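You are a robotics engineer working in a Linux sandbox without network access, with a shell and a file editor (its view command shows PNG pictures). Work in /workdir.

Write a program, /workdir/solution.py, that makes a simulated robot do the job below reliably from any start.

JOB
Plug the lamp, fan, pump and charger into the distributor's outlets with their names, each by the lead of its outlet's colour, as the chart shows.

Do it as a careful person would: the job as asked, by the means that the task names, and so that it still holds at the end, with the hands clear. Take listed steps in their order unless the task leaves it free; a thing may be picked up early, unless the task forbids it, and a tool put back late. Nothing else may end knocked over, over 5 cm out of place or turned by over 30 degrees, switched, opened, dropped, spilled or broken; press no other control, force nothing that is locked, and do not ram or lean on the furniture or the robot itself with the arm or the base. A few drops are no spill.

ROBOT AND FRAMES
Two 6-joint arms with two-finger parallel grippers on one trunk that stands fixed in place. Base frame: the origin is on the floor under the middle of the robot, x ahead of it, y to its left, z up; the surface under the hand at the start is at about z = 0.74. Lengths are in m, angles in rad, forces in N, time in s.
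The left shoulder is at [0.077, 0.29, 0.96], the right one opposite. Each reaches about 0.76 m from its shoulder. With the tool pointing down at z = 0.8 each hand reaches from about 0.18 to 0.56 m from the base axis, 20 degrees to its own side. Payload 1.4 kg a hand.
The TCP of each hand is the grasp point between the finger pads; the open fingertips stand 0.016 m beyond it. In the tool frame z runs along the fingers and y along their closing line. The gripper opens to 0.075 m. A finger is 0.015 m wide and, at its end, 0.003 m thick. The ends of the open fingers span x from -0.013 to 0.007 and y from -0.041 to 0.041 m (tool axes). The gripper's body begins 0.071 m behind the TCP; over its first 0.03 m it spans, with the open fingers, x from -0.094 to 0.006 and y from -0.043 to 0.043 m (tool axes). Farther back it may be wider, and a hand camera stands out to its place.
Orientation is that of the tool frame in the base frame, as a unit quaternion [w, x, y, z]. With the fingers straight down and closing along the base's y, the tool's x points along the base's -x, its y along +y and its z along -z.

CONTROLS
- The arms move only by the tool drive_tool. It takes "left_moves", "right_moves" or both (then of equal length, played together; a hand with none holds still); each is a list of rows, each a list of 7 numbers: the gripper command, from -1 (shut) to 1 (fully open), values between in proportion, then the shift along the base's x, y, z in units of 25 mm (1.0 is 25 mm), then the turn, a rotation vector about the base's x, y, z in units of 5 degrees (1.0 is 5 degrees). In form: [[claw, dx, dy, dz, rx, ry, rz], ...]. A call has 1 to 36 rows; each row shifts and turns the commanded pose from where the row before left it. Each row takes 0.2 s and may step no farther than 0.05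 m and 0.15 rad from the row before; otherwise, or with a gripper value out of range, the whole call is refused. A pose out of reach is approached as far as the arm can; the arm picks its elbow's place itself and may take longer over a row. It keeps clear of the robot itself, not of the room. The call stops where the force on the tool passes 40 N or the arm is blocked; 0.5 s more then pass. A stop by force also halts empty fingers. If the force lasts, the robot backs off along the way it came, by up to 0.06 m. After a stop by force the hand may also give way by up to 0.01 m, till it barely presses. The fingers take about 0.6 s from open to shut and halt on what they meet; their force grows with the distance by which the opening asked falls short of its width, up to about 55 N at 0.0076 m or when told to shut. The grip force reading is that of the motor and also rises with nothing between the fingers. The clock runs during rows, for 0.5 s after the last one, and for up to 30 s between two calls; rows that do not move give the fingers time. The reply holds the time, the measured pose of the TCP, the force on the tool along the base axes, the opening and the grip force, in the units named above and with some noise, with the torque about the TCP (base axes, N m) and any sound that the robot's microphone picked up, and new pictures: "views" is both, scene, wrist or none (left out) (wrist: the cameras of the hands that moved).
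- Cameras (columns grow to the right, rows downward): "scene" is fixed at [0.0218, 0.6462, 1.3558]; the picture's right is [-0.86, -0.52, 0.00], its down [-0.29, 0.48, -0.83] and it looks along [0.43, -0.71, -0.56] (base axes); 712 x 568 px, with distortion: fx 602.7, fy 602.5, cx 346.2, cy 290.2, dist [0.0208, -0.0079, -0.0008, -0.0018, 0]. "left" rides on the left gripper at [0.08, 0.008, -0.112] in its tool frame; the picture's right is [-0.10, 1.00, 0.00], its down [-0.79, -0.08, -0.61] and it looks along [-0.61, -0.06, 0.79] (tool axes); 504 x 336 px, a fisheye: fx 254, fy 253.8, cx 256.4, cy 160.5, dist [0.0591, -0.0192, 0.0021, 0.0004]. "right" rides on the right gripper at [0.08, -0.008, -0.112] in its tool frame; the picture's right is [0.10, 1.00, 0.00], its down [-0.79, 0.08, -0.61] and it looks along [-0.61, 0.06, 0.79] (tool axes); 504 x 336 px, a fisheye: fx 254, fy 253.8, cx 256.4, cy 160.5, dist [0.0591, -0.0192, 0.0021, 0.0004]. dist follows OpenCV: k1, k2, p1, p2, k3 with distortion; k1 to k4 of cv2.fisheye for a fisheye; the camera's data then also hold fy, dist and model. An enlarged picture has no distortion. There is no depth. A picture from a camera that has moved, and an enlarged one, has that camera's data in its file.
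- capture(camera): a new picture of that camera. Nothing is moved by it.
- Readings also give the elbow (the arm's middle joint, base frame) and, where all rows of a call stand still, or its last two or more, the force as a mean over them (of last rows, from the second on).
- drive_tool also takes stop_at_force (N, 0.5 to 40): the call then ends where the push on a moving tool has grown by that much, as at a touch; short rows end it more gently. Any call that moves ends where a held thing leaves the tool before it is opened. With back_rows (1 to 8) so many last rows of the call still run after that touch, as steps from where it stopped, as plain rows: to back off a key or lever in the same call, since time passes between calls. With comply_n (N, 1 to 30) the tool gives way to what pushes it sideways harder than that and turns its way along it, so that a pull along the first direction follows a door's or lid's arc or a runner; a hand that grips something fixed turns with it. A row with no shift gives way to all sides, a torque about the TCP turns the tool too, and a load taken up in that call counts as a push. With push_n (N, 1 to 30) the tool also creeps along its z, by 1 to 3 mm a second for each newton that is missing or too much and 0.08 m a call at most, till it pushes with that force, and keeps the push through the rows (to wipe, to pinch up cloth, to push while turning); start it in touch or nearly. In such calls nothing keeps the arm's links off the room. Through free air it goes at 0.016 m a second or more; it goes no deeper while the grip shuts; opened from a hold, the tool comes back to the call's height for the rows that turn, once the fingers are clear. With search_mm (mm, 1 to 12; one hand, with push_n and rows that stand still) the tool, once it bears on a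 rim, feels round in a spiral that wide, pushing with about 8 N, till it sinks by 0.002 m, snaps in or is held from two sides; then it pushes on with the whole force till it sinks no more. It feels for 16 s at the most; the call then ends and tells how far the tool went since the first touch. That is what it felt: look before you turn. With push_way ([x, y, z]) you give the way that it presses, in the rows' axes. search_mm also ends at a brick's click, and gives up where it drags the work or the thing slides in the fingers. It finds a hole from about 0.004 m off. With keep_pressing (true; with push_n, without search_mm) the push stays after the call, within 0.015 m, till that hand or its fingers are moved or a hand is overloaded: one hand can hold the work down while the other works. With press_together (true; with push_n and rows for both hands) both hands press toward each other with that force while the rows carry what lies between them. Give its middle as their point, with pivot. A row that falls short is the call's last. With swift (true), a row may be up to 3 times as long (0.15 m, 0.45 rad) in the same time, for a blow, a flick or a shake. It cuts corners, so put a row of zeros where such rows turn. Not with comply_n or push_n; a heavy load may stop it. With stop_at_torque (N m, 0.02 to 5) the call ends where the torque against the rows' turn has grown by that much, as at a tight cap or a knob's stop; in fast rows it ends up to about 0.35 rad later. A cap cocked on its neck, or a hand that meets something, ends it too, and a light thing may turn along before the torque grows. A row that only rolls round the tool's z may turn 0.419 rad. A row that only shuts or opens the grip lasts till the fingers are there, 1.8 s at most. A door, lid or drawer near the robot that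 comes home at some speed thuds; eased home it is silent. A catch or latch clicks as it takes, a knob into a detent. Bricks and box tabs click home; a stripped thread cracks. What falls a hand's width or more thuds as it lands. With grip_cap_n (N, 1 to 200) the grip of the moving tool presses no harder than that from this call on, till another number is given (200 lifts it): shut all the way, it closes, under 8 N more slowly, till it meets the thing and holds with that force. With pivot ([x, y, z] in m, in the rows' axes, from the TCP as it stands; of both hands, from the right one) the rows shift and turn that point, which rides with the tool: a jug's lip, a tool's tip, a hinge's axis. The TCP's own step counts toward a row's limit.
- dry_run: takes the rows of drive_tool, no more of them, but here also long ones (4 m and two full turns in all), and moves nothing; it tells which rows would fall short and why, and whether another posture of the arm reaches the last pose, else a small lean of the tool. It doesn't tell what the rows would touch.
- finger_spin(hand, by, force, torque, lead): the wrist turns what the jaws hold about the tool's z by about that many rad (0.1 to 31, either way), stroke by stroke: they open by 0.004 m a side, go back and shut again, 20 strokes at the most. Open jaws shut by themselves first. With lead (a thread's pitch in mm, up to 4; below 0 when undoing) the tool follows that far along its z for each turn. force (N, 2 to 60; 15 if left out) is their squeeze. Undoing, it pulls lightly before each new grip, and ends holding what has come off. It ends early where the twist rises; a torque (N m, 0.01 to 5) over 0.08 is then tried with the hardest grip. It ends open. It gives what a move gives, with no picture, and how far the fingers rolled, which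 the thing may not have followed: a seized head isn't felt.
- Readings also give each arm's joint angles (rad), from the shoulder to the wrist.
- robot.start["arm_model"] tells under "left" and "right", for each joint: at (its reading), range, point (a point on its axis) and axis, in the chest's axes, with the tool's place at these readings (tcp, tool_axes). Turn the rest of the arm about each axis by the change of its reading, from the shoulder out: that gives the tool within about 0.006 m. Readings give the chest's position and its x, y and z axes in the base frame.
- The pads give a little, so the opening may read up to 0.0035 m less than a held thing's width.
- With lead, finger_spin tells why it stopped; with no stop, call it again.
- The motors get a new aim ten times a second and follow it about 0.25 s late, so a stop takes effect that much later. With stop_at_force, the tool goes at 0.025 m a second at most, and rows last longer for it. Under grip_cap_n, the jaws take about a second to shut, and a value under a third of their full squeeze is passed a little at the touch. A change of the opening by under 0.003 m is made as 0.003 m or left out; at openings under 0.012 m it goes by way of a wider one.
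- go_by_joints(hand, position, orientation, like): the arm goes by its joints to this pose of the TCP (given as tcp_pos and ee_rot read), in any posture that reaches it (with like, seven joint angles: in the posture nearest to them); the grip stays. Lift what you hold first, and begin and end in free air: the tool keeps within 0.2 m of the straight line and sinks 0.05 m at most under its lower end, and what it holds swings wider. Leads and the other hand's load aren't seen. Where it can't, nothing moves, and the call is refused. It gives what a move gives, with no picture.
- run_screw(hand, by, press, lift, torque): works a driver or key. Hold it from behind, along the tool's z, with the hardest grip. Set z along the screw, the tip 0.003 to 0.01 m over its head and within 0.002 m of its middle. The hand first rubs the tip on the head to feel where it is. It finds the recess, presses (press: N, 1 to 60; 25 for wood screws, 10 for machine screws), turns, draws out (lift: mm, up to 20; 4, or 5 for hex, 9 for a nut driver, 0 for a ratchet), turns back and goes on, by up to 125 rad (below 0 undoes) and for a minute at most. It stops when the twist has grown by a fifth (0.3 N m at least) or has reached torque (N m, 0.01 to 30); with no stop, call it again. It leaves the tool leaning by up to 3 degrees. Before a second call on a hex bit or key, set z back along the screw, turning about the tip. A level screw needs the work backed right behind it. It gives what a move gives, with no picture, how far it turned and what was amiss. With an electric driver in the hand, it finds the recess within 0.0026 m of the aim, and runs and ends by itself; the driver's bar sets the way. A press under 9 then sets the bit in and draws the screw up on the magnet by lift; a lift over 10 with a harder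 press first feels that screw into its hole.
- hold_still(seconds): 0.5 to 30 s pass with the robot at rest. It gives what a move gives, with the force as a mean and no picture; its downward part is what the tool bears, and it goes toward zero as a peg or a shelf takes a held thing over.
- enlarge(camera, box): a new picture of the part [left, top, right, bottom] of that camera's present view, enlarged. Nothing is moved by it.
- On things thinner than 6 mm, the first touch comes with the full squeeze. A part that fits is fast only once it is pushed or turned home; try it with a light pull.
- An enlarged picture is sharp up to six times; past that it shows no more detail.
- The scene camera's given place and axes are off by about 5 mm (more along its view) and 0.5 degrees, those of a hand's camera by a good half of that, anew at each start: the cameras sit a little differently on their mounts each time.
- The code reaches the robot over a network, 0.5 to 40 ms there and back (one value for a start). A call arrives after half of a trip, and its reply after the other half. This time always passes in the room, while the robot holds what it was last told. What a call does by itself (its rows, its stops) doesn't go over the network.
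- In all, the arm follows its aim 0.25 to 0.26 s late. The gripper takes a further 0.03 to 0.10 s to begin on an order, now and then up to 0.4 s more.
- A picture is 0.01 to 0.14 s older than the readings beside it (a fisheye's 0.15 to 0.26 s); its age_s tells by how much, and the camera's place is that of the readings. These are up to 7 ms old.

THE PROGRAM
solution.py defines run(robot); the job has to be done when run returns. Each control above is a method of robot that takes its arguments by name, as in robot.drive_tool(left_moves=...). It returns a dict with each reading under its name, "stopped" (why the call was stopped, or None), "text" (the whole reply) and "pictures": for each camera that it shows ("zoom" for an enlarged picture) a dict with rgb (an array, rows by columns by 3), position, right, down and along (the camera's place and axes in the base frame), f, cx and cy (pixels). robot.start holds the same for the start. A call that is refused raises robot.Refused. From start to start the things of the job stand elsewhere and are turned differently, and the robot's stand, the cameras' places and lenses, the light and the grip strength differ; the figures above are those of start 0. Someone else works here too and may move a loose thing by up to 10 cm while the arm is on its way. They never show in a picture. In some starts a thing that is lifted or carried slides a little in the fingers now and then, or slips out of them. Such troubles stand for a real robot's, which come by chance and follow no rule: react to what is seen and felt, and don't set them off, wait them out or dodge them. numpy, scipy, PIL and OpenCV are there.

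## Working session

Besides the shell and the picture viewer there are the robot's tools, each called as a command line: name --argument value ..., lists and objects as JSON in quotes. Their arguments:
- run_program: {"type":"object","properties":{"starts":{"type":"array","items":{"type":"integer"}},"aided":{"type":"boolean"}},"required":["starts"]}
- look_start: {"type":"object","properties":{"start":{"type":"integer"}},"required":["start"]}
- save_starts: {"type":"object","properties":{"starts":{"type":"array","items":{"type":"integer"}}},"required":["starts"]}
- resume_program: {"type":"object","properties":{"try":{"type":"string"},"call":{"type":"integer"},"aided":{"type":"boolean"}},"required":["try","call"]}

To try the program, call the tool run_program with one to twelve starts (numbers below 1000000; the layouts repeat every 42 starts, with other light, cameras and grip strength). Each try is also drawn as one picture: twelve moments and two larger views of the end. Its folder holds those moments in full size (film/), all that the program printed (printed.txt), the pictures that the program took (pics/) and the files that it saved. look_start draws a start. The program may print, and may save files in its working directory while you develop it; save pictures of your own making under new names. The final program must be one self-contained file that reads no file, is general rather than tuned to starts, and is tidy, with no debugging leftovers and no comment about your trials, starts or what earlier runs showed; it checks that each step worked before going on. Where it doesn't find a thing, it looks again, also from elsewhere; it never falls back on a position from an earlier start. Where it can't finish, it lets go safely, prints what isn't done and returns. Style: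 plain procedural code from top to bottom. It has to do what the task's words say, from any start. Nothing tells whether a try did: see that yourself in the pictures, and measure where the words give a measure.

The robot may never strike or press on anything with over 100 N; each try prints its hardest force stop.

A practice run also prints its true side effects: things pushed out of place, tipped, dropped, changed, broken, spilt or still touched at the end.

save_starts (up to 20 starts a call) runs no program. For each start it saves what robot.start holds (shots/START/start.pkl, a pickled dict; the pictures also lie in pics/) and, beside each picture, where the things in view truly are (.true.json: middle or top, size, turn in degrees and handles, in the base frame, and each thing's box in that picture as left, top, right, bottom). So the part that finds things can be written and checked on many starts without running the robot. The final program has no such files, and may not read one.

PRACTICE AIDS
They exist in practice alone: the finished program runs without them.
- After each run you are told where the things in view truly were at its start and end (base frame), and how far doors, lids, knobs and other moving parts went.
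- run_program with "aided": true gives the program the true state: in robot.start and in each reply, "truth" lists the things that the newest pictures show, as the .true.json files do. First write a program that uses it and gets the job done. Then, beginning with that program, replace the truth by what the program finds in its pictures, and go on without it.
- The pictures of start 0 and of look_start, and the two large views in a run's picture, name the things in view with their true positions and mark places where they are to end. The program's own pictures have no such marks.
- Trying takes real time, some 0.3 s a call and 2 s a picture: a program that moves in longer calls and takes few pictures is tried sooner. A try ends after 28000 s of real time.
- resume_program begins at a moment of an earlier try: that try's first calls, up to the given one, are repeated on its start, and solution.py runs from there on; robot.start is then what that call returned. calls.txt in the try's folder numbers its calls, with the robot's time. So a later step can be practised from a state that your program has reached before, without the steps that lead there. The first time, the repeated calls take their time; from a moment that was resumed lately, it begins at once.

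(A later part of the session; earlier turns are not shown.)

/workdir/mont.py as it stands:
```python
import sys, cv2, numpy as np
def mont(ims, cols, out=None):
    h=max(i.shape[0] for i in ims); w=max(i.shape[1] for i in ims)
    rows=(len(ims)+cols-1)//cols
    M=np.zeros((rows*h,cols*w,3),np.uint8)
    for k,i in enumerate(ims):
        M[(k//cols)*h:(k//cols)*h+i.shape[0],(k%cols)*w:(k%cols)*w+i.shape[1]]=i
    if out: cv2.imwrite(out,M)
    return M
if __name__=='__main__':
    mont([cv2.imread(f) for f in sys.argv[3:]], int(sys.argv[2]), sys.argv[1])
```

```bash
cd /workdir && cat src/e_plugs.py src/f_plan.py
```

```text
# ---------------------------------------------------------------- seeing plugs

def plug_shapes():
    """Surface points of a plug's rounded body and of its cord sleeve."""
    ways = np.array([way for way in itertools.product(range(-2, 3), repeat=3) if max(map(abs, way)) == 2], float)
    ways /= np.linalg.norm(ways, axis=1, keepdims=True)
    inner = np.array([BODY_FRONT, HALF_WIDTH, HALF_WIDTH]) - 0.003
    body = [corner * inner + 0.003 * way for corner in np.array(list(itertools.product((-1, 1), repeat=3)))
            for way in ways if (corner * way >= 0).all()]
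    sleeve = [[x, radius * np.cos(angle), radius * np.sin(angle)]
              for x, radius in ((-BODY_FRONT, 0.005), (-0.026, 0.0029)) for angle in np.arange(16) * np.pi / 8]
    return np.array(body), np.array(sleeve)


PLUG_SHAPES = plug_shapes()


def plug_outline(pic, plug):
    """Points of the plug (its own axes) that form its outline in the picture, their normals, and pixels per mm."""
    hulls = []
    for shape in PLUG_SHAPES:
        uv = project(pic, pic["camera"], apply(plug, shape)).astype(np.float32)
        order = cv2.convexHull(uv, returnPoints=False)[:, 0]
        hulls.append((shape[order], uv[order]))
    per_mm = pic["f"] / np.linalg.norm(plug[:3, 3] - pic["camera"][:3, 3]) / 1000
    points, normals = [], []
    for (shape, uv), (_, other_hull) in zip(hulls, hulls[::-1]):
        side = np.roll(uv, -1, 0) - uv
        length = np.linalg.norm(side, axis=1)
        ends = np.cumsum(length)
        for place in np.linspace(0, ends[-1], int(min(ends[-1] / max(per_mm, 1.0), 200)), endpoint=False):
            i = int(np.searchsorted(ends, place, side="right"))
            share = 1 - (ends[i] - place) / length[i]
            point = shape[i] + share * (shape[(i + 1) % len(shape)] - shape[i])
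            covered = cv2.pointPolygonTest(other_hull, tuple(map(float, uv[i] + share * side[i])), True) > -per_mm
            if not covered and point[0] > -0.025:
                normal = np.array([-side[i, 1], side[i, 0]]) / length[i]
                points.append(point)
                normals.append(normal * np.sign(normal @ (uv.mean(0) - uv[i])))
    return np.array(points).reshape(-1, 3), np.array(normals).reshape(-1, 2), per_mm


def find_outline(pic, plug, colour, reach_mm, held):
    """Looks across the plug's expected outline for where its colour ends."""
    points, normal, per_mm = plug_outline(pic, plug)
    if held:
        clear_of_fingers = (abs(points[:, 1]) < 0.0055) | (points[:, 0] < -0.011)
        points, normal = points[clear_of_fingers], normal[clear_of_fingers]
    if len(points) < 8:
        return points[:0], normal[:0], normal[:0], per_mm, 1
    uv = project(pic, pic["camera"], apply(plug, points))
    reach = max(2.0, reach_mm * per_mm)
    offsets = np.arange(-reach - 2, reach + 2.01, 0.5)
    across = uv[:, None] + offsets[None, :, None] * normal[:, None]
    along = np.stack([-normal[:, 1], normal[:, 0]], 1)
    tint = np.array([[.5, .5, -1], [-.5, -.5, 1], [1, -.7, -.3], [-.5, 1, -.5]], np.float32)[colour]
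    image = pic["rgb"].astype(np.float32) @ tint
    value = sum(sample(image, across + k * along[:, None]) for k in (-1, 0, 1)) / 3
    hue = sample(np.ascontiguousarray(pic["maps"][..., colour]), across)
    strength = (value[:, 6:-2] - value[:, 2:-6]) * (0.2 + ramp(hue[:, 8:] - hue[:, :-8], 0.0, 0.3))
    offset, index, found = peak_offsets(strength, offsets[4:-4], reach)
    found &= (strength[np.arange(len(uv)), index] > 7) & ((uv > 3) & (uv < np.array(image.shape[::-1]) - 4)).all(1)
    return points[found], (uv + offset[:, None] * normal)[found], normal[found], per_mm, len(uv)


def fit_plug(pic, colour, plug, spread, held=False):
    """Lays the plug's outline on the picture, from a pose that is known to within spread (the plug's own axes).

    Gives the pose and the share of the outline that fits.
    """
    axes = np.kron(np.eye(2), plug[:3, :3])
    cov, change = axes @ np.diag(spread) ** 2 @ axes.T, REST
    for reach in (4, 2, 1, 0.7):
        points, uv, normal, per_mm, count = find_outline(pic, nudged(plug, change), colour, reach, held)

        def misses(guess):
            off = project(pic, pic["camera"], apply(nudged(plug, guess), points)) - uv
            return (off * normal).sum(1) / np.hypot(0.5, 0.12 * per_mm)

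        change, _, miss = robust_fit(misses, change, REST, cov, 1.2 + 2.5 * (reach - 0.7))
    return nudged(plug, change), (abs(miss) < 2).sum() / count


def without(pic, plugs):
    """The picture's four colour maps, with these plugs blanked out."""
    maps = pic["maps"][..., :4].copy()
    for plug in plugs:
        uv = project(pic, pic["camera"], apply(plug, np.concatenate(PLUG_SHAPES) * [1.05, 1.25, 1.25]))
        cv2.fillConvexPoly(maps, cv2.convexHull(np.rint(np.clip(uv, -5e3, 5e3)).astype(np.int32)), (0, 0, 0, 0))
    return maps


def colour_share(pic, colour, plug, middle=0.0, length=0.024, width=0.006):
    """How much of a stretch along the plug's axis shows its colour; of the body, if none is given."""
    points = np.array([[[middle + x * length, y * width, 0] for x in np.linspace(-0.5, 0.5, 13) for y in (-0.5, 0, 0.5)]])
    return float(sample(pic["maps"], project(pic, pic["camera"], apply(plug, points)))[..., colour].mean())


def clearance(plug):
    """How high the plug's lowest point is above the table."""
    return apply(plug, np.r_[PLUG_SHAPES[0], [[PIN_TIP, 0, -0.002]]])[:, 2].min()


def fit_loose(pic, colour, place, heading, attitudes):
    """Fits a plug that lies on the table, either way round and at each roll and pitch. Gives the best pose and its fit."""
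    ray, fits = place - pic["camera"][:3, 3], []
    for count, (roll, pitch) in enumerate(attitudes):
        for flip in (0, np.pi):
            guess = frame(turn([0, 0, heading + flip]) @ turn([0, pitch, 0]) @ turn([roll, 0, 0]), place)
            pose, share = fit_plug(pic, colour, shifted(guess, *(-ray * clearance(guess) / ray[2])),
                                   [0.15, 0.08, 0.2, 0.005, 0.005, 0.002])
            cord, ahead = (colour_share(pic, colour, pose, x, 0.006, 0.002) for x in (-0.028, 0.029))
            afloat = ramp(abs(clearance(pose)), 0.004, 0.01)
            fits.append((pose, share + 0.2 * (cord - ahead - 1 - afloat) - 0.04 * abs(roll) - 0.1 * pitch))
        if max(fit for _, fit in fits) > 0.75 - 0.05 * count:
            break
    return max(fits, key=lambda fit: fit[1])


def seated_pose(socket):
    return frame(turn([socket["roll"], 0, 0]), [-BODY_FRONT, socket["y"], SOCKET_Z])


def plug_template(heading, cell):
    """Weights that favour a plug's body and sleeve seen from above, with no colour beside or before it."""
    a, b = np.meshgrid(*[np.arange(-16, 17) * cell] * 2, indexing="ij")
    x, y = a * np.cos(heading) + b * np.sin(heading), abs(b * np.cos(heading) - a * np.sin(heading))
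    parts = ((1, (abs(x) < 0.015) & (y < 0.006)), (0.25, (abs(x + 0.024) < 0.006) & (y < 0.003)),
             (-0.25, (abs(x - 0.026) < 0.005) & (y < 0.005)), (-0.4, (abs(x) < 0.012) & (abs(y - 0.014) < 0.003)))
    return sum(weight * part / part.sum() for weight, part in parts).astype(np.float32)


def find_plugs(job, pic, colour, near=None):
    """What may be loose plugs of one colour in a located picture: on the whole table, or near one place."""
    cell, headings = 0.002, np.arange(24) * np.pi / 12
    region = (-0.27, 0.16, -0.41, 0.56) if near is None else np.repeat(near[:2], 2) + [-0.06, 0.06, -0.06, 0.06]
    attitudes = [(roll, pitch) for pitch in ((0,) if near is None else (0, 0.5, 1)) for roll in (0, 0.55, -0.55)]
    xs, ys = np.meshgrid(np.arange(*region[:2], cell), np.arange(*region[2:], cell), indexing="ij")
    places = np.stack([xs, ys, np.full_like(xs, HALF_WIDTH)], -1)
    maps = without(pic, [seated_pose(socket) for socket in job["sockets"] if socket["done"]])
    plan = sample(np.ascontiguousarray(maps[..., colour]), project(pic, pic["camera"], places))
    plan[(xs > 0.03) & (abs(ys) < 0.33) | (xs > 0) & (abs(ys) < 0.09)] = 0
    scores = np.stack([cv2.filter2D(plan, -1, plug_template(heading, cell), borderType=cv2.BORDER_CONSTANT)
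                       for heading in headings])
    best, found = scores.max(0), []
    if near is not None:
        best[np.hypot(xs - near[0], ys - near[1]) > 0.025] = 0
    for _ in range(8):
        i, j = np.unravel_index(best.argmax(), best.shape)
        if best[i, j] < 0.35:
            break
        pose, fit = fit_loose(pic, colour, places[i, j], headings[scores[:, i, j].argmax()], attitudes)
        shown = colour_share(pic, colour, pose)
        log(job, f"      {COLOURS[colour]} score {best[i, j]:.2f} at {brief(pose)} fit {fit:.2f} fill {shown:.2f}", 2)
        best[np.hypot(xs - xs[i, j], ys - ys[i, j]) < 0.012] = 0
        if fit > 0.2 and shown > 0.4:
            found.append({"colour": colour, "pose": pose, "fit": fit, "shown": shown})
        if fit > 0.5:
            local = apply(inverse(pose), places)
            best[(abs(local[..., 0]) < 0.03) & (abs(local[..., 1]) < 0.011)] = 0
    return found


def survey_poses(hand, round_):
    """Places to look down on the table from, the best first; later rounds look from elsewhere."""
    side = 1 if hand == "left" else -1
    x, y, heading = ((-0.18, 0.17, 0), (-0.1, 0.08, 30), (-0.12, 0.27, -35), (-0.2, 0.08, -20))[round_ % 4]
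    return [tool_pose([x + dx, (y + dy) * side, 0.2], np.radians(heading) * side, lean)
            for dx, dy, lean in ((0, 0, -0.05), (0, 0, 0.1), (0.05, 0, 0.1), (0, -0.08, 0.1), (-0.05, -0.08, 0.3),
                                 (0.05, 0.08, 0.1), (-0.1, -0.15, 0.3))]


def open_sockets(job, colour):
    return [socket for socket in job["sockets"] if socket["colour"] == colour and not socket["done"]]


def misses_at(job, colour, pose):
    """The earlier moves that came to nothing with a plug of this colour near this place."""
    return [move for move in job["misses"] if move["plug"]["colour"] == colour and distance(move["plug"]["pose"], pose) < 0.025]


def loose_plugs(job, pics):
    """The likeliest plugs, as many of each colour as are not plugged in. A close view counts while the plug lies there."""
    seen = []
    for pic, colour in itertools.product(pics, range(4)):
        if open_sockets(job, colour):
            seen += [dict(plug, rank=plug["fit"] + plug["shown"] - distance(plug["pose"], pic["camera"]))
                     for plug in find_plugs(job, pic, colour)]
    for close_up in job["close_ups"]:
        again = [plug for plug in seen if plug["colour"] == close_up["colour"] and distance(plug["pose"], close_up["pose"]) < 0.012]
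        best = max(again, key=lambda plug: plug["rank"], default=None)
        if best and (best["fit"] < 0.55 or abs(np.sin(heading_of(best["pose"]) - heading_of(close_up["pose"]))) < 0.15):
            best.update(close_up, rank=best["rank"] + 0.3)
    loose = []
    for plug in sorted(seen, key=lambda p: 0.15 * len(misses_at(job, p["colour"], p["pose"])) - p["rank"]):
        same = [p for p in loose if p["colour"] == plug["colour"]]
        overlaps = any((abs(apply(inverse(p["pose"]), plug["pose"][:3, 3])[:2]) < (0.028, 0.011)).all() for p in same)
        if len(same) < len(open_sockets(job, plug["colour"])) and not overlaps:
            loose.append(plug)
    return loose


def survey(job, round_):
    """Looks over the table with both hands. Gives the loose plugs and the pictures."""
    pics = []
    for hand in sorted(HANDS, key=lambda h: job[h]["parked"]):
        set_opening(job, hand, 0.005)
        pose = next((p for p in survey_poses(hand, round_) if posture(job, hand, p, True) is not None), None)
        if pose is not None and travel(job, hand, pose, views="wrist"):
            pics.append(look(job, hand)[0])
    loose = loose_plugs(job, pics)
    log(job, "survey " + " ".join(f"{COLOURS[p['colour']][0]}({p['pose'][0, 3]:.3f},{p['pose'][1, 3]:.3f},{np.degrees(heading_of(p['pose'])):.0f},{p['fit']:.2f},{p['shown']:.2f})" for p in loose))
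    return loose, pics


# ---------------------------------------------------------------- choosing what to do next

def grasp_pose(plug, style):
    """The tool's pose with its fingertips on both sides of the plug or of its lead."""
    pitch = -np.arcsin(plug[2, 0]) * (abs(plug[2, 0]) > 0.2)
    rot = (turn([0, 0, heading_of(plug)]) @ turn([0, pitch, 0]) @ turn([style["roll"], 0, 0])
           @ tool_pose([0, 0, 0], style["twist"], style["lean"])[:3, :3])
    return frame(rot, apply(plug, [style["along"], 0, 0]) - [0, 0, GRIP_DEPTH] - rot @ FINGERTIP)


def least_opening(style):
    return 0.0204 + 0.024 * abs(np.sin(style["twist"])) + 0.012 * abs(style["roll"])


def by_lead(style):
    return style["along"] < -0.02


def style_cost(style):
    return (2 * abs(np.sin(style["twist"])) + 2 * abs(style["lean"] - USUAL["lean"]) + 2.5 * abs(style["roll"])
            + (np.cos(style["twist"]) < 0) - 40 * style["along"] * by_lead(style))


def styles(twists, leans, rolls, alongs):
    return sorted((dict(zip(USUAL, values)) for values in itertools.product(twists, leans, rolls, alongs)), key=style_cost)


def can_grasp(job, hand, plug, style):
    tool = grasp_pose(plug, style)
    return (not collides(job, tool, least_opening(style) + 0.004, 0.003)
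            and all(posture(job, hand, shifted(tool, z=z), True) is not None for z in (0, HOVER)))


def hold_for(lean):
    """A plug's pose in the tool's axes when it is taken for plugging in."""
    return inverse(grasp_pose(np.eye(4), dict(USUAL, lean=lean)))


def before(socket, held, x, y=0.0, z=0.0):
    """The tool's pose that puts the held plug's middle at x on the socket's axis."""
    return shifted(seated_pose(socket), x + BODY_FRONT, y, z) @ inverse(held)


def joint_give(job, hand, joints, held):
    """How far each joint's aim has to lead it for the pin to push into a socket with one newton."""
    pose, jacobian = forward(job[hand], joints)
    way = job["bench"][0, :3]
    return jacobian.T @ np.r_[np.cross(pose[:3, :3] @ apply(held, [PIN_TIP, 0, 0]), way), way] / STIFFNESS


def can_insert(job, hand, socket, held, planning=False):
    seated = before(socket, held, -BODY_FRONT)
    joints = posture(job, hand, seated, planning, ease=0.055)
    if (joints is None or collides(job, seated, 0.014, 0.004 if planning else -0.003)
            or posture(job, hand, before(socket, held, -0.062, z=0.05), planning) is None):
        return False
    pushing = joints + (26 if planning else 20) * joint_give(job, hand, joints, held)
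    return bool(((pushing > job[hand]["range"][:, 0]) & (pushing < job[hand]["range"][:, 1])).all())


def roll_for(job, hand, socket, held, planning=False):
    """The least roll about the round pin with which the hand can push a plug into the socket, or None."""
    return next((roll for roll in (0, 0.2, -0.2, 0.4, -0.4, 0.55, -0.55)
                 if can_insert(job, hand, dict(socket, roll=roll), held, planning)), None)


def ways_in(job):
    """The hands, leans and rolls with which each open socket can be reached."""
    ways = [{"hand": hand, "socket": socket, "lean": lean, "roll": roll_for(job, hand, socket, hold_for(lean), True)}
            for socket in job["sockets"] if not socket["done"] for hand in HANDS for lean in (0.45, 0.55, 0.35)]
    return [way for way in ways if way["roll"] is not None]


def clutter(views, pose, xs, ys):
    """How much of a patch of the table, given in a pose's own axes, lies under leads."""
    flat = level_pose([*pose[:2, 3], 0.004], heading_of(pose))
    points = apply(flat, [[[x, y, 0] for x in xs for y in ys]])
    return max(float(sample(maps, project(pic, pic["camera"], points)).max(2).mean()) for pic, maps in views)


def buries(job, colour, loose):
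    """How far this lead, once plugged in, would hang over the loose plugs of the others."""
    left, right = sorted(s["y"] for s in job["sockets"] if s["colour"] == colour)
    arc = np.linspace(0, np.pi, 30)
    lead = np.stack([-0.03 - 0.12 * abs(np.sin(arc)) ** 0.5, (left + right) / 2 + (left - right) / 2 * np.cos(arc)], 1)
    return sum(ramp(np.linalg.norm(lead - p["pose"][:2, 3], axis=1).min(), 0.07, 0.03) for p in loose if p["colour"] != colour)


def mate_cost(job, plug, mate, socket):
    """What speaks against this first end: the other is left hard to get at, or the two halves of the lead cross."""
    to_the_left = socket["y"] == max(s["y"] for s in open_sockets(job, plug["colour"]))
    crossed = (apply(inverse(plug["pose"]), mate["pose"][:3, 3])[1] > 0) == to_the_left
    return 1.2 * (socket["kind"] == "device") + 0.3 * crossed + ramp(mate["pose"][0, 3], -0.09, -0.02)


def direct_moves(job, plug, mate, ways):
    """The ways to take a plug straight to a socket, each with its cost."""
    moves, found = [], {}
    for way in ways:
        hand, socket, lean = way["hand"], way["socket"], way["lean"]
        if socket["colour"] != plug["colour"]:
            continue
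        if (hand, lean) not in found:
            found[hand, lean] = next((style for style in styles((0, 0.2, -0.2, 0.4, -0.4), [lean], (0, 0.3, -0.3), [USUAL["along"]])
                                      if can_grasp(job, hand, plug["pose"], style)), None)
        style = found[hand, lean]
        if style:
            cost = (style_cost(style) + 2 * abs(way["roll"]) + 0.5 * abs(socket["y"] - 0.25 * job[hand]["side"])
                    + 0.5 * min(socket["failures"].count(hand), 3) + (mate_cost(job, plug, mate, socket) if mate else 0))
            moves.append({"cost": cost, "hand": hand, "plug": plug, "style": style, "socket": socket, "roll": way["roll"]})
    return moves


def relay_moves(job, plug, pics):
    """The ways to pick a plug up, by its body or by its lead, only to lay it down better; each with its cost."""
    leans, twists, rolls = (0.45, 0.15, -0.2), np.array([0, 0.3, -0.3]), (0, 0.3, -0.3, 0.5, -0.5)
    alongs = [x for x in (-0.032, -0.05) if any(colour_share(pic, plug["colour"], plug["pose"], x, 0.008, 0.008) > 0.3 for pic in pics)]
    kinds = (styles(twists, leans, rolls, [USUAL["along"]]), styles(np.pi + twists, leans, rolls, [0]),
             styles(np.r_[twists, np.pi + twists], leans, rolls[:3], alongs))
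    moves = []
    for hand, kind in itertools.product(HANDS, kinds):
        style = next((style for style in kind if can_grasp(job, hand, plug["pose"], style)), None)
        if style:
            moves.append({"cost": 3 + style_cost(style) + abs(plug["pose"][1, 3] - 0.25 * job[hand]["side"]),
                          "hand": hand, "plug": plug, "style": style, "socket": None})
    return moves


def alike(a, b):
    return (a["hand"] == b["hand"] and by_lead(a["style"]) == by_lead(b["style"])
            and abs(a["style"]["twist"] - b["style"]["twist"]) < 1)


def choose_move(job, loose, pics):
    """The cheapest move: a lead that is begun comes first, and so does a plug that lies free and is plain to see."""
    moves, ways = [], ways_in(job)
    for plug in loose:
        mate = next((p for p in loose if p is not plug and p["colour"] == plug["colour"]), None)
        views = [(pic, without(pic, [plug["pose"]])) for pic in pics]
        crowded = clutter(views, plug["pose"], np.arange(-0.016, 0.006, 0.002), np.r_[0.011:0.02:0.002, -0.019:-0.01:0.002])
        misses = misses_at(job, plug["colour"], plug["pose"])
        cost = 3 * crowded + 2 * (1 - plug["shown"]) + 3 * ramp(plug["fit"], 0.55, 0.3) + 0.5 * len(misses)
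        cost += 2 * buries(job, plug["colour"], loose) if len(open_sockets(job, plug["colour"])) == 2 else -4
        direct = direct_moves(job, plug, mate, ways)
        for move in direct + (relay_moves(job, plug, pics) if misses or not direct else []):
            moves.append(dict(move, cost=move["cost"] + cost + 1.5 * sum(alike(move, miss) for miss in misses)))
    return min(moves, key=lambda move: move["cost"], default=None)


def choose_spot(job, move, loose, pics):
    """A free place to lay the plug, facing the sockets if it can, from which a hand can take it to one."""
    plug, hand = move["plug"], move["hand"]
    colour = plug["colour"]
    ways = [way for way in ways_in(job) if way["socket"]["colour"] == colour and way["lean"] == USUAL["lean"]]
    takers = {way["hand"] for way in ways if abs(way["roll"]) == min(abs(w["roll"]) for w in ways)}
    anchors = [seated_pose(s) for s in job["sockets"] if s["colour"] == colour and s["done"]]
    others = [p["pose"] for p in loose if p is not plug]
    views = [(pic, without(pic, [plug["pose"]])) for pic in pics]
    spots = []
    for x, y, heading in itertools.product((-0.08, -0.11, -0.14, -0.17), np.arange(-0.33, 0.34, 0.03), np.arange(-4, 5) * 0.4):
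        spot = level_pose([x, y, HALF_WIDTH], heading)
        if all(0.1 < distance(spot, anchor) < 0.3 for anchor in anchors) and all(distance(spot, p) > 0.055 for p in others):
            spots.append((6 * clutter(views, spot, np.arange(-0.03, 0.031, 0.005), np.arange(-0.028, 0.03, 0.004))
                          + 1.5 * distance(spot, plug["pose"]) + 0.4 * abs(heading) + 3 * abs(x + 0.11)
                          + len(misses_at(job, colour, spot)), spot))
    fallback = None
    for _, spot in sorted(spots, key=lambda item: item[0]):
        if can_grasp(job, hand, spot, move["style"]):
            if any(all(can_grasp(job, taker, nudged(spot, np.array([0, 0, 0.25, 0, 0.02, 0]) * side), USUAL) for side in (-1, 1))
                   for taker in takers):
                return spot
            if fallback is None or abs(spot[1, 3]) + abs(heading_of(spot)) < abs(fallback[1, 3]) + abs(heading_of(fallback)):
                fallback = spot
    return fallback
```

```bash
cd /workdir && cat src/g_handle.py src/h_main.py src/z_debug.py
```

```text
# ---------------------------------------------------------------- picking plugs up and laying them down

def around(pose, reach):
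    return apply(pose, [[x, y, 0] for x in (-reach, reach) for y in (-reach, reach)])


def sight_loose(job, hand, plug):
    """Looks closely at a plug on the table. Gives it as now seen (None if it is gone), the picture and the hand's error."""
    zoom, error = look(job, hand, around(plug["pose"], 0.036))
    found = [p for p in find_plugs(job, zoom, plug["colour"], plug["pose"][:3, 3]) if p["fit"] > 0.35]
    seen = max(found, key=lambda p: p["fit"] - 20 * distance(p["pose"], plug["pose"]), default=None)
    job["close_ups"] = [p for p in job["close_ups"] if distance(p["pose"], plug["pose"]) > 0.012] + [seen] * bool(seen)
    log(job, f"   close-up {brief(seen['pose']) + ' fit %.2f' % seen['fit'] if seen else None} {true_plug(job, plug)}")
    return seen, zoom, error


def choose_grip(job, move, plug, pic):
    """The grasp and opening that keep the fingers off other leads. A crowded or missed plug is taken higher up."""
    views, grips, style = [(pic, without(pic, [plug["pose"]]))], [], move["style"]
    for slide, opening, aside in itertools.product((0, -0.003, 0.004), (0.036, 0.03, 0.025, 0.021), (0, -0.003, 0.003)):
        tool = grasp_pose(plug["pose"], dict(style, along=style["along"] + slide))
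        tool = shifted(tool, *(np.cross([0, 0, 1], plug["pose"][:3, 0]) * aside - tool[:3, 1] * job[move["hand"]]["middle"]))
        if opening - 2 * abs(aside) < least_opening(style) or collides(job, tool, opening, 0):
            continue
        xs = np.arange(-0.009, 0.0091, 0.0015) + style["along"] + slide
        swept = sum(clutter(views, plug["pose"], xs, side * np.arange(0.009, opening / 2 + side * aside + 0.005, 0.001))
                    * (opening / 2 + side * aside - 0.004) for side in (-1, 1))
        cost = swept + 0.03 * abs(slide) + 0.03 * abs(least_opening(style) + 0.009 - opening) + 0.05 * abs(aside)
        grips.append((cost, swept, opening, tool))
    if not grips:
        return None, None
    _, swept, opening, tool = min(grips, key=lambda grip: grip[0])
    higher = ((swept > 0.001) + len(misses_at(job, plug["colour"], plug["pose"])) // 2) % 2 and not by_lead(style)
    log(job, f"   grip swept {swept * 1e3:.1f} opening {opening} higher {higher}")
    return shifted(tool, z=0.004 * higher), opening


def close_on(job, hand, tool, error):
    """Lowers the open fingers to the tool pose and shuts them. Tells whether they got there."""
    if not settle(job, hand, reading_for(job, shifted(tool, z=0.018), error), 0.001):
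        return False
    miss = difference(reading_for(job, tool, error), read_pose(job, hand))
    if not glide(job, hand, nudged(job[hand]["command"], miss), 0.008, rest=1):
        return False
    log(job, f"   down miss {np.round(difference(reading_for(job, tool, error), read_pose(job, hand))[3:] * 1e3, 1)}")
    set_opening(job, hand, 0)
    drive(job, hand, [], rest=4)
    log(job, f"   shut {job['reply'][hand + '_grip_width']}")
    return True


def let_go(job, hand, opening=0.026, back=0.0, **options):
    """Opens the fingers a little and draws the hand up."""
    set_opening(job, hand, opening)
    drive(job, hand, [], rest=3)
    start = job[hand]["command"]
    rise = max(TABLE_Z + 0.11 - read_pose(job, hand)[2, 3], 0.03)
    glide(job, hand, start @ level_pose([-0.01, 0, -0.028], 0), 0.012, rest=0)
    glide(job, hand, shifted(start, *(-back * job["bench"][0, :2]), rise), 0.025, **options)


def pick(job, move):
    """Takes the plug off the table. Gives its expected pose in the tool's axes, or None with the hand empty."""
    hand, plug = move["hand"], move["plug"]
    set_opening(job, hand, 0.03)
    if not travel(job, hand, shifted(grasp_pose(plug["pose"], move["style"]), z=HOVER), views="wrist"):
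        return None
    for height in (0.03, None):
        seen, zoom, error = sight_loose(job, hand, plug)
        tool, opening = choose_grip(job, move, seen, zoom) if seen else (None, None)
        if tool is None or seen["pose"][:3, 0] @ plug["pose"][:3, 0] < 0.7 or posture(job, hand, tool) is None:
            glide(job, hand, shifted(job[hand]["command"], z=0.04), rest=0)
            return None
        plug = seen
        set_opening(job, hand, opening)
        if height:
            miss = difference(reading_for(job, shifted(tool, z=height), error), read_pose(job, hand))
            glide(job, hand, nudged(job[hand]["command"], miss), 0.015, views="wrist")
    job["close_ups"].pop()
    thinnest = () if move["socket"] else (0.001,)
    if close_on(job, hand, tool, error) and holds(job, hand, *thinnest):
        tool = true_pose(job, hand, error)
        glide(job, hand, shifted(job[hand]["command"], z=HOVER + 0.01), 0.015, rest=0)
    if not holds(job, hand, *thinnest):
        let_go(job, hand, opening)
        return None
    return inverse(tool) @ plug["pose"]


def lay_down(job, move, spot):
    """Lays the held plug on the table and lets go; with no spot, or none within reach, where it was taken."""
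    hand = move["hand"]
    for place in ([] if spot is None else [spot]) + [move["plug"]["pose"]]:
        tool = grasp_pose(place, move["style"])
        if holds(job, hand, 0.001) and carry(job, hand, shifted(tool, z=HOVER), views="wrist"):
            goal = reading_for(job, shifted(tool, z=0.002), look(job, hand)[1])
            glide(job, hand, nudged(job[hand]["command"], difference(goal, read_pose(job, hand))), 0.012)
            break
    let_go(job, hand, 0.03)


# ---------------------------------------------------------------- plugging in

def squared(held, middle):
    """The pose in the tool's axes that a plug takes between shut fingers."""
    along = held[:3, 0] * [1, 0, 1] / np.linalg.norm(held[[0, 2], 0])
    return frame(np.array([along, [0, 1, 0], np.cross(along, [0, 1, 0])]).T, [held[0, 3], middle, held[2, 3]])


def sight_held(job, hand, socket, held):
    """Looks at the plug in the fingers and at the socket. Gives the plug in the tool's axes, or None, and the hand's error."""
    plug = true_pose(job, hand, present_error(job, hand)) @ held
    zoom, error = look(job, hand, np.r_[around(plug, 0.028), [[0.02, socket["y"], TOP_Z]]])
    tool = true_pose(job, hand, error)
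    prior, spread = squared(held, job[hand]["middle"]), [0.015, 0.07, 0.012, 0.0025, 0.002, 0.0025]
    pose, share = fit_plug(zoom, socket["colour"], tool @ prior, spread, held=True)
    if share < 0.7:
        slides = [frame(turn([0, pitch, 0]), [x, 0, z])
                  for pitch, x, z in itertools.product((-0.4, -0.2, 0, 0.2, 0.4), (-0.006, 0, 0.006), (-0.005, 0, 0.004))]
        fits = [fit_plug(zoom, socket["colour"], tool @ prior @ slide, spread, held=True) for slide in slides]
        pose, share = max(fits + [(pose, share + 0.05)], key=lambda fit: fit[1])
    log(job, f"   held {brief(pose)} share {share:.2f} change {np.round(difference(inverse(prior) @ inverse(tool) @ pose, np.eye(4)) * [57, 57, 57, 1e3, 1e3, 1e3], 1)} {true_plug(job, dict(colour=socket['colour'], pose=pose))}")
    if share < 0.45 or colour_share(zoom, socket["colour"], pose) < 0.4:
        return None, error
    held = inverse(tool) @ pose
    job[hand]["middle"] = held[1, 3]
    return held, error


def advance(job, hand, aim, held):
    """How far the pin reads beyond where the aim puts it, along the socket."""
    pin = apply(held, [PIN_TIP, 0, 0])
    return job["bench"][0, :3] @ (apply(read_pose(job, hand), pin) - apply(aim, pin))


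def press(job, hand, aim, slack, held, forces):
    """Pushes the pin along the socket with these forces in turn, the soft joints led so that the plug stays level."""
    arm = job[hand]
    level = shifted(aim, *(job["bench"][0, :3] * advance(job, hand, aim, held)))
    joints = solve_joints(arm, level, read_joints(job, hand))
    give = joint_give(job, hand, joints, held)
    drive(job, hand, [nudged(forward(arm, joints + force * give)[0], slack) for force in forces], rest=1)
    log(job, f"   press {max(forces)}->{forces[-1]} depth {advance(job, hand, aim, held) * 1e3:.1f} off {np.round(difference(read_pose(job, hand), aim) * [57, 57, 57, 1e3, 1e3, 1e3], 1)} F {job['reply'][hand + '_force']} snap {'snap' in job['reply']['text']}")
    return advance(job, hand, aim, held)


def push_home(job, hand, aim, slack, held):
    """Pushes harder each time until the plug snaps in, and eases off. Tells whether it snapped, and how deep it sits."""
    for peak in (24, 28, 31):
        press(job, hand, aim, slack, held, [*np.linspace(12, peak, 4), peak, *np.linspace(peak - 5, 4, 4)])
        snapped = "snap" in job["reply"]["text"]
        if job["reply"]["stopped"]:
            press(job, hand, aim, slack, held, [4, 8, 10, 6])
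        if snapped or not holds(job, hand):
            break
    return snapped, press(job, hand, aim, slack, held, [2, 0])


def enter(job, hand, socket, held, error, offset):
    """Brings the pin to the socket, feels whether it sinks in, and if so pushes it home."""
    arm = job[hand]
    if not settle(job, hand, reading_for(job, before(socket, held, -0.037, *offset), error), 0.001, 0.01):
        return False
    error = look(job, hand, around(seated_pose(socket), 0.03))[1]
    slack = None
    for x in (-0.034, -0.031, -0.029, -0.026, -0.023):
        goal = reading_for(job, before(socket, held, x, *offset), error)
        if x > -0.028:
            glide(job, hand, shifted(arm["command"], *(job["bench"][0, :3] * 0.003)), rest=1)
        else:
            glide(job, hand, nudged(arm["command"], 0.8 * difference(goal, read_pose(job, hand))), rest=1)
            slack = difference(arm["command"], read_pose(job, hand))
        log(job, f"   near {x} miss {np.round(difference(read_pose(job, hand), goal) * [57, 57, 57, 1e3, 1e3, 1e3], 1)}")
    aim = reading_for(job, before(socket, held, -PIN_TIP, *offset), error)
    touch = press(job, hand, aim, slack, held, [1, 2])
    press(job, hand, aim, slack, held, [3.5, 5])
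    depth = press(job, hand, aim, slack, held, [7, 9])
    if depth - touch < 0.0038 and depth < 0.0065:
        press(job, hand, aim, slack, held, [5, 2, 0])
        return False
    snapped, depth = push_home(job, hand, aim, slack, held)
    return snapped or depth - touch > 0.006


def insert(job, hand, socket, held):
    """Carries the plug to the socket and pushes it in. Tells whether it went in; if not, it is held clear or lost."""
    held = squared(held, job[hand]["middle"])
    if not carry(job, hand, before(socket, held, -0.062, z=0.05), rest=0):
        return False
    error = present_error(job, hand)
    for offset in ((0, 0), (0, 0), (0, 0.002), (0, -0.002), (0.002, 0), (-0.002, 0), (0, 0.0035), (0, -0.0035)):
        miss = difference(reading_for(job, before(socket, held, -0.062), error), read_pose(job, hand))
        glide(job, hand, nudged(job[hand]["command"], miss), 0.012, views="wrist")
        if not holds(job, hand):
            return False
        held, error = sight_held(job, hand, socket, held)
        if held is None or not can_insert(job, hand, socket, held):
            break
        if enter(job, hand, socket, held, error, offset):
            return True
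    glide(job, hand, shifted(job[hand]["command"], *(-0.03 * job["bench"][0, :3])), 0.012, rest=0)
    glide(job, hand, shifted(job[hand]["command"], z=0.05), rest=0)
    return False


def sight_socket(job, hand, socket):
    """Looks closely at a socket. Gives the pose of the plug that sits in it, or None, and the hand's error."""
    zoom, error = look(job, hand, around(seated_pose(socket), 0.03))
    fits = [fit_plug(zoom, socket["colour"], shifted(seated_pose(socket), x=out), [0.3, 0.02, 0.02, 0.003, 0.0004, 0.0004])
            for out in (0, -0.005)]
    pose, share = max(fits, key=lambda fit: fit[1])
    log(job, f"   socket {socket['y']} {brief(pose)} share {share:.2f} fill {colour_share(zoom, socket['colour'], pose):.2f} {true_plug(job, dict(colour=socket['colour'], pose=pose))}")
    if share < 0.45:
        pose = seated_pose(socket)
    return (pose if colour_share(zoom, socket["colour"], pose) > (0.5 if share >= 0.45 else 0.85) else None), error


def confirm(job, hand, socket):
    """With the hand above the socket: sees whether its plug is fully in, and presses on one that stands out."""
    for _ in range(3):
        plug, error = sight_socket(job, hand, socket)
        if plug is None or plug[0, 3] > -BODY_FRONT - 0.0013:
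            return plug is not None
        held = squared(hold_for(USUAL["lean"]), job[hand]["middle"])
        tool = before(socket, held, plug[0, 3])
        set_opening(job, hand, 0.026)
        settle(job, hand, reading_for(job, shifted(tool, z=0.04), error), 0.003)
        if close_on(job, hand, tool, error) and holds(job, hand):
            aim = read_pose(job, hand)
            push_home(job, hand, aim, difference(job[hand]["command"], aim), held)
        let_go(job, hand, back=0.03, views="wrist")
    return True


# ---------------------------------------------------------------- the job

def make_move(job, move, loose, pics):
    """Picks a plug up, then plugs it in or lays it down. Tells whether it could be picked up."""
    hand, socket = move["hand"], move["socket"]
    log(job, f"MOVE {hand} {COLOURS[move['plug']['colour']]} {brief(move['plug']['pose'])} -> {socket and socket['y']} style {np.round(list(move['style'].values()), 3).tolist()} roll {move.get('roll')} cost {move['cost']:.2f}")
    held = pick(job, move)
    if held is not None and socket:
        socket["roll"] = move["roll"]
        if insert(job, hand, socket, held):
            let_go(job, hand, back=0.03, views="wrist")
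            socket["done"] = confirm(job, hand, socket)
        if socket["done"]:
            return True
        socket["failures"].append(hand)
    job["misses"].append(move)
    if held is not None:
        spot = choose_spot(job, move, loose, pics) if holds(job, hand, 0.001) else None
        log(job, f"   spot {spot is not None and brief(spot)}")
        lay_down(job, move, spot)
    return held is not None


def check_sockets(job):
    """Looks at every socket once more, since handling one lead can tug at another."""
    for socket in sorted(job["sockets"], key=lambda s: s["y"]):
        held = hold_for(USUAL["lean"])
        rolls = [(abs(roll), abs(socket["y"] - 0.25 * job[hand]["side"]), hand, roll)
                 for hand in HANDS if (roll := roll_for(job, hand, socket, held)) is not None]
        if rolls:
            hand, roll = min(rolls)[2:]
            set_opening(job, hand, 0.026)
            if travel(job, hand, before(dict(socket, roll=roll), held, -0.046, z=0.065), views="wrist"):
                socket["done"] = confirm(job, hand, socket)


def plug_in_all(job):
    round_ = 0
    for _ in range(50):
        loose, pics = survey(job, round_)
        move = choose_move(job, loose, pics)
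        fruitless = move is None or not make_move(job, move, loose, pics)
        round_ += fruitless
        if all(socket["done"] for socket in job["sockets"]) or (fruitless and round_ % 8 == 0):
            check_sockets(job)
        if all(socket["done"] for socket in job["sockets"]) or round_ >= 24:
            return


def run(robot):
    job = {"robot": robot, "reply": robot.start, "bench": shifted(np.eye(4), -1, 0, -TABLE_Z),
           "sockets": [], "misses": [], "close_ups": []}
    job.update({hand: arm_from_start(robot.start, hand) for hand in HANDS})
    if not (find_station(job) and read_labels(job)):
        print("Not done: the distributor and the labels could not be made out, so nothing is plugged in.")
    else:
        plug_in_all(job)
    for hand in HANDS:
        park(job, hand)
    for socket in job["sockets"]:
        if not socket["done"]:
            print(f"Not done: the {COLOURS[socket['colour']]} lead is not plugged into its {socket['kind']}.")


import pickle, time, os, traceback
SHOTS = []
def true_plugs(job):
    return [t for t in job["reply"].get("truth") or [] if "plug" in t["name"]]
def log(job, what, level=1):
    if isinstance(what, str):
        with open("log.txt", "a") as f:
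            f.write(f"{job['reply']['time']:6.1f} {what}\n")
        return
    if isinstance(what, list):
        keep = []
        for p in what:
            q = {k: v for k, v in p.items() if k not in ("maps", "rgb")}
            q["png"] = cv2.imencode(".png", p["rgb"])[1]
            keep.append(q)
        with open("log.pkl", "ab") as f:
            pickle.dump(dict(time=job["reply"]["time"], pics=keep, truth=job["reply"].get("truth"), bench=job["bench"],
                             sockets=[dict(s) for s in job.get("sockets", [])],
                             reply={k: v for k, v in job["reply"].items() if k not in ("pictures", "truth")}), f)
def brief(p):
    return f"({p[0,3]*1e3:.1f},{p[1,3]*1e3:.1f},{p[2,3]*1e3:.1f} h{np.degrees(heading_of(p)):.1f} p{np.degrees(np.arcsin(p[2,0])):.1f})"
def true_plug(job, plug):
    ts = [t for t in job["reply"].get("truth") or [] if t["name"] == COLOURS[plug["colour"]] + " plug"]
    if not ts: return ""
    t = min(ts, key=lambda t: np.linalg.norm(apply(job["bench"], t["centre"]) - plug["pose"][:3, 3]))
    return f"TRUE {t['centre']} yaw {t['yaw']} tilt {t.get('tilt')}"
```

```bash
cd /workdir && ls runs | tail -20; ls shots | head -60 | tr '\n' ' '; ls; cat m.sh s.sh; cat dev.py
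```

```text
006_start0
007_start0
008_start0
009_start0
010_start0
011_start0
012_start0
013_start13
013_start2
013_start22
013_start24
014_start0
015_start1
015_start13
015_start2
015_start24
016_start1
016_start13
016_start2
016_start24
0 1 10 11 12 13 14 15 16 17 18 19 2 20 21 22 23 24 25 26 27 28 29 3 30 31 32 33 34 35 36 37 38 39 4 40 41 42 43 44 5 6 7 8 9 build.sh
cal1.pkl
cal1.py
cal2.pkl
cal2.py
cal3.py
dev.py
geo.py
layouts.pkl
loc.py
m.sh
mont.py
old
pics
runs
s.sh
shots
show.py
solution.py
src
src_v1
start0
stats.py
t1.py
t10.py
t11.py
t12.py
t13.py
t14.py
t15.py
t16.py
t17.py
t18.py
t19.py
t2.py
t3.py
t4.py
t5.py
t6.py
t7.py
t8.py
t9.py
top.py
v
#!/bin/bash
# moves and troubles only
for r in "$@"; do echo "== $r"; grep -E "MOVE|spot|STOP|shut 0\.0(0|$|1[4-9]|2)|close-up None|snap False.*XX|press (28|31)|labels|ERROR" /workdir/runs/$r/log.txt | sed -E 's/ TRUE.*//; s/ off \[[^]]*\]//; s/0\.45, 0\.0, -0\.008\]/]/; s/\[0\.0, \]//; s/([0-9]+)\.[0-9]+( h| p|,[-0-9])/\1\2/g; s/ +/ /g; s/ style//; s/ roll (0|None) / /; s/ p[-0-9.]*\)/)/; s/MOVE //; s/ \[\[.*//; s/: stopped in row/ row/; s/; the commanded.*//; s/ cost / c/' | cut -c1-140; done
#!/bin/bash
# compact log
grep -v "score\|locate\|near -\|press [259]->\|press 2->0\|grip swept 0.0\|down miss\|shut 0.01[23]\|press 24.0.*True\|press 10->" /workdir/runs/$1/log.txt | sed -E 's/ TRUE.*//; s/ off \[[^]]*\]//; s/,1.00\)/)/g; s/0\.45, 0\.0, -0\.008\]/]/; s/\[0\.0, \]//; s/([0-9]+)\.[0-9]([,) ])/\1\2/g; s/ +/ /g; s/ style//; s/ roll (0|None) / /; s/ fill 1.00//; s/ p-?0\)/)/; s/ change.*//' | cut -c1-${2:-160}
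import sys,pickle,glob,numpy as np,cv2,time
for f in sorted(glob.glob('/workdir/src/[a-h]_*.py')): exec(open(f).read(),globals())
from mont import mont
def log(job,what,level=1):
    if isinstance(what,str) and level<=LEVEL: print(what)
LEVEL=1
def load(run):
    out=[]
    with open(f'/workdir/runs/{run}/log.pkl','rb') as f:
        while True:
            try: out.append(pickle.load(f))
            except EOFError: break
    return out
def dec(p):
    q=dict(p); q['rgb']=cv2.imdecode(p['png'],1); q['maps']=colour_maps(q['rgb'],q.get('model')!='fisheye'); return q
def bgr(p,k=1): return cv2.resize(np.ascontiguousarray(p['rgb'][...,::-1]),None,fx=k,fy=k)
def drawplug(p,P,im,k=1,col=(255,0,255)):
    pts=plug_outline(p,P)[0]
    for a in project(p,p['camera'],apply(P,np.r_[pts,[[0.027,0,0]]])): cv2.circle(im,(int((a[0]+.5)*k),int((a[1]+.5)*k)),1,col,-1)
    return im
def truth_plugs(e):
    out=[]
    for t in e['truth'] or []:
        if 'plug' in t['name']:
            out.append((t['name'].split()[0],e['bench']@level_pose(t['centre'],np.radians(t['yaw']+90)),t.get('tilt')))
    return out
def brief(p):
    return f"({p[0,3]*1e3:.1f},{p[1,3]*1e3:.1f},{p[2,3]*1e3:.1f} h{np.degrees(heading_of(p)):.1f} p{np.degrees(np.arcsin(p[2,0])):.1f})"
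def true_plug(job,plug): return ''
def fake_job(start,e):
    st=pickle.load(open(f'/workdir/shots/{start%42}/start.pkl','rb'))
    job=dict(reply=e['reply'],bench=e['bench'],sockets=[dict({'roll':0},**k) for k in e['sockets']],misses=[],close_ups=[],edges=bench_edges([0,1,2,3]))
    job.update({h:arm_from_start(st,h) for h in HANDS}); return job
```

```bash
cd /workdir && ./m.sh runs/016_start2 | cut -c1-200 | head -70
```

```text
== runs/016_start2grep: /workdir/runs/runs/016_start2/log.txt: No such file or directory
```

```bash
cd /workdir && ./m.sh 016_start2 | cut -c1-200 | head -50; ls shots/2 shots/2/pics; cat mont.py; cat top.py | head -40
```

```text
== 016_start2
 22.4 labels (0, 2, 3, 1) margin 0.91
 29.2 right red (-114,-278,6.7 h-91) -> -0.02 c0.94
 88.3 right red (-164,-142,6.8 h-65) -> -0.29 c-3.98
 150.8 left yellow (-89,-185,6.8 h-113) -> 0.06 [0.0, 0.45, 0.3, -0.008] c3.58
 212.5 left yellow (-73,-190,6.1 h-100) -> 0.29 [0.0, 0.45, 0.3, -0.008] c-3.23
 269.4 left blue (-124,200,5.9 h96) -> 0.02 [-0.2, ] c0.65
 324.1 right blue (-106,116,6.7 h80) -> -0.17 c-3.96
 379.4 left green (-25,378,5.9 h96) -> -0.06 c1.46
 436.9 left green (-95,7.0,8 h-78) -> 0.17 c-0.12
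 444.3 close-up None
 456.8 right green (-59,-50,6.9 h158) -> None [3.142, 0.45, 0.0, 0.0] c4.80
 462.2 close-up None
 473.3 right green (-37,-36,6.8 h-6) -> None [0.0, 0.45, 0.0, -0.032] c5.15
 481.7 close-up None
 491.7 left green (-96,40,10 h-69) -> 0.17 c0.13
 497.6 close-up None
 508.4 right green (-104,45,9.0 h116) -> 0.17 roll 0.55 c1.88
 517.9 close-up None
 542.5 left green (-33,-31,7.8 h14) -> None [0.0, 0.45, 0.0, -0.032] c4.86
 550.3 close-up None
 595.0 left green (-95,6.2,7 h-77) -> 0.17 c2.02
 602.3 close-up None
 615.4 left green (-62,-55,6.7 h142) -> None [3.142, 0.45, 0.0, 0.0] c4.96
 623.5 close-up None
 634.9 right green (-31,-32,8.6 h8) -> None [0.0, 0.45, 0.0, -0.032] c6.80
 640.0 close-up None
 668.0 left green (-11,206,6.7 h17) -> 0.17 [-0.2, 0.55, 0.0, -0.008] c0.58
 673.7 close-up None
 684.5 left green (-35,-32,8.8 h0) -> None [0.0, 0.45, 0.0, -0.032] c7.72
 692.3 close-up None
 737.7 right green (-40,-77,6.7 h-32) -> None [0.0, 0.45, 0.0, -0.032] c4.59
 743.0 close-up None
 764.4 right green (-32,-32,9.3 h4) -> None [0.0, 0.45, 0.0, -0.032] c9.98
 769.7 close-up None
 779.3 left green (-96,42,9.2 h-69) -> 0.17 c2.31
 785.5 close-up None
 796.3 right green (-94,16,7.2 h-77) -> 0.17 [0.4, ] roll 0.55 c3.74
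 802.1 close-up None
 823.6 left green (-34,-32,6.6 h0) -> None [0.0, 0.45, 0.0, -0.032] c9.82
 831.1 close-up None
shots/2:
pics
start.pkl

shots/2/pics:
000_left.json
000_left.png
000_left.true.json
000_right.json
000_right.png
000_right.true.json
000_scene.json
000_scene.png
000_scene.true.json
import sys, cv2, numpy as np
def mont(ims, cols, out=None):
    h=max(i.shape[0] for i in ims); w=max(i.shape[1] for i in ims)
    rows=(len(ims)+cols-1)//cols
    M=np.zeros((rows*h,cols*w,3),np.uint8)
    for k,i in enumerate(ims):
        M[(k//cols)*h:(k//cols)*h+i.shape[0],(k%cols)*w:(k%cols)*w+i.shape[1]]=i
    if out: cv2.imwrite(out,M)
    return M
if __name__=='__main__':
    mont([cv2.imread(f) for f in sys.argv[3:]], int(sys.argv[2]), sys.argv[1])
import json, pickle, numpy as np, cv2
from mont import mont
def truth(s):
    out=[]
    for c in ('scene','left','right'):
        for t in json.load(open(f'shots/{s}/pics/000_{c}.true.json'))['things']:
            if not any(o['name']==t['name'] and o.get('centre')==t.get('centre') for o in out): out.append(t)
    return out
def proj(p,P):
    R=np.array([p['right'],p['down'],p['along']]); q=(P-p['position'])@R.T
    x=q[...,0]/q[...,2]; y=q[...,1]/q[...,2]; d=p.get('dist')
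    if p.get('model')=='fisheye':
        r=np.hypot(q[...,0],q[...,1]); th=np.arctan2(r,q[...,2]); td=th*(1+d[0]*th**2+d[1]*th**4+d[2]*th**6+d[3]*th**8)
        x=q[...,0]/np.maximum(r,1e-9)*td; y=q[...,1]/np.maximum(r,1e-9)*td
    elif d is not None and len(d):
        r2=x*x+y*y; k=1+d[0]*r2+d[1]*r2*r2+d[4]*r2**3
        x,y=x*k+2*d[2]*x*y+d[3]*(r2+2*x*x), y*k+d[2]*(r2+2*y*y)+2*d[3]*x*y
    return np.stack([p['f']*x+p['cx'],p.get('fy',p['f'])*y+p['cy']],-1)
if __name__=='__main__':
    ims=[]
    for s in range(45):
        st=pickle.load(open(f'shots/{s}/start.pkl','rb')); p=st['pictures']['scene']
        res=0.002
        X,Y=np.meshgrid(np.arange(0.75,0.15,-res),np.arange(0.55,-0.5,-res),indexing='ij')
        uv=proj(p,np.stack([X,Y,0*X+0.745],-1)).astype(np.float32)
        im=cv2.remap(p['rgb'][...,::-1].copy(),uv[...,0],uv[...,1],cv2.INTER_LINEAR)
        im=np.clip(im*1.4,0,255).astype(np.uint8)
        for t in truth(s):
            if 'plug' in t['name']:
                c=t['centre']; col={'yellow':(0,255,255),'red':(0,0,255),'blue':(255,100,0),'green':(0,255,0)}[t['name'].split()[0]]
                cv2.circle(im,(int((0.55-c[1])/res),int((0.75-c[0])/res)),6,col,1)
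        cv2.putText(im,str(s),(5,20),0,0.7,(255,255,255),2)
        ims.append(im)
        print(s,np.round(p['position'],2),round(p['f']),p['rgb'].shape, np.round(st['left_tcp_pos'],2), ' '.join(f"{t['name'][0]}({t['centre'][0]:.2f},{t['centre'][1]:.2f},{t['centre'][2]:.3f},{t['yaw']:.0f},{t['tilt']})" for t in truth(s) if 'plug' in t['name']))
    mont(ims[:16],4,'v/a.png'); mont(ims[16:32],4,'v/b.png'); mont(ims[32:],4,'v/c.png')
    print(set(t['name'] for s in range(45) for t in truth(s)))
```

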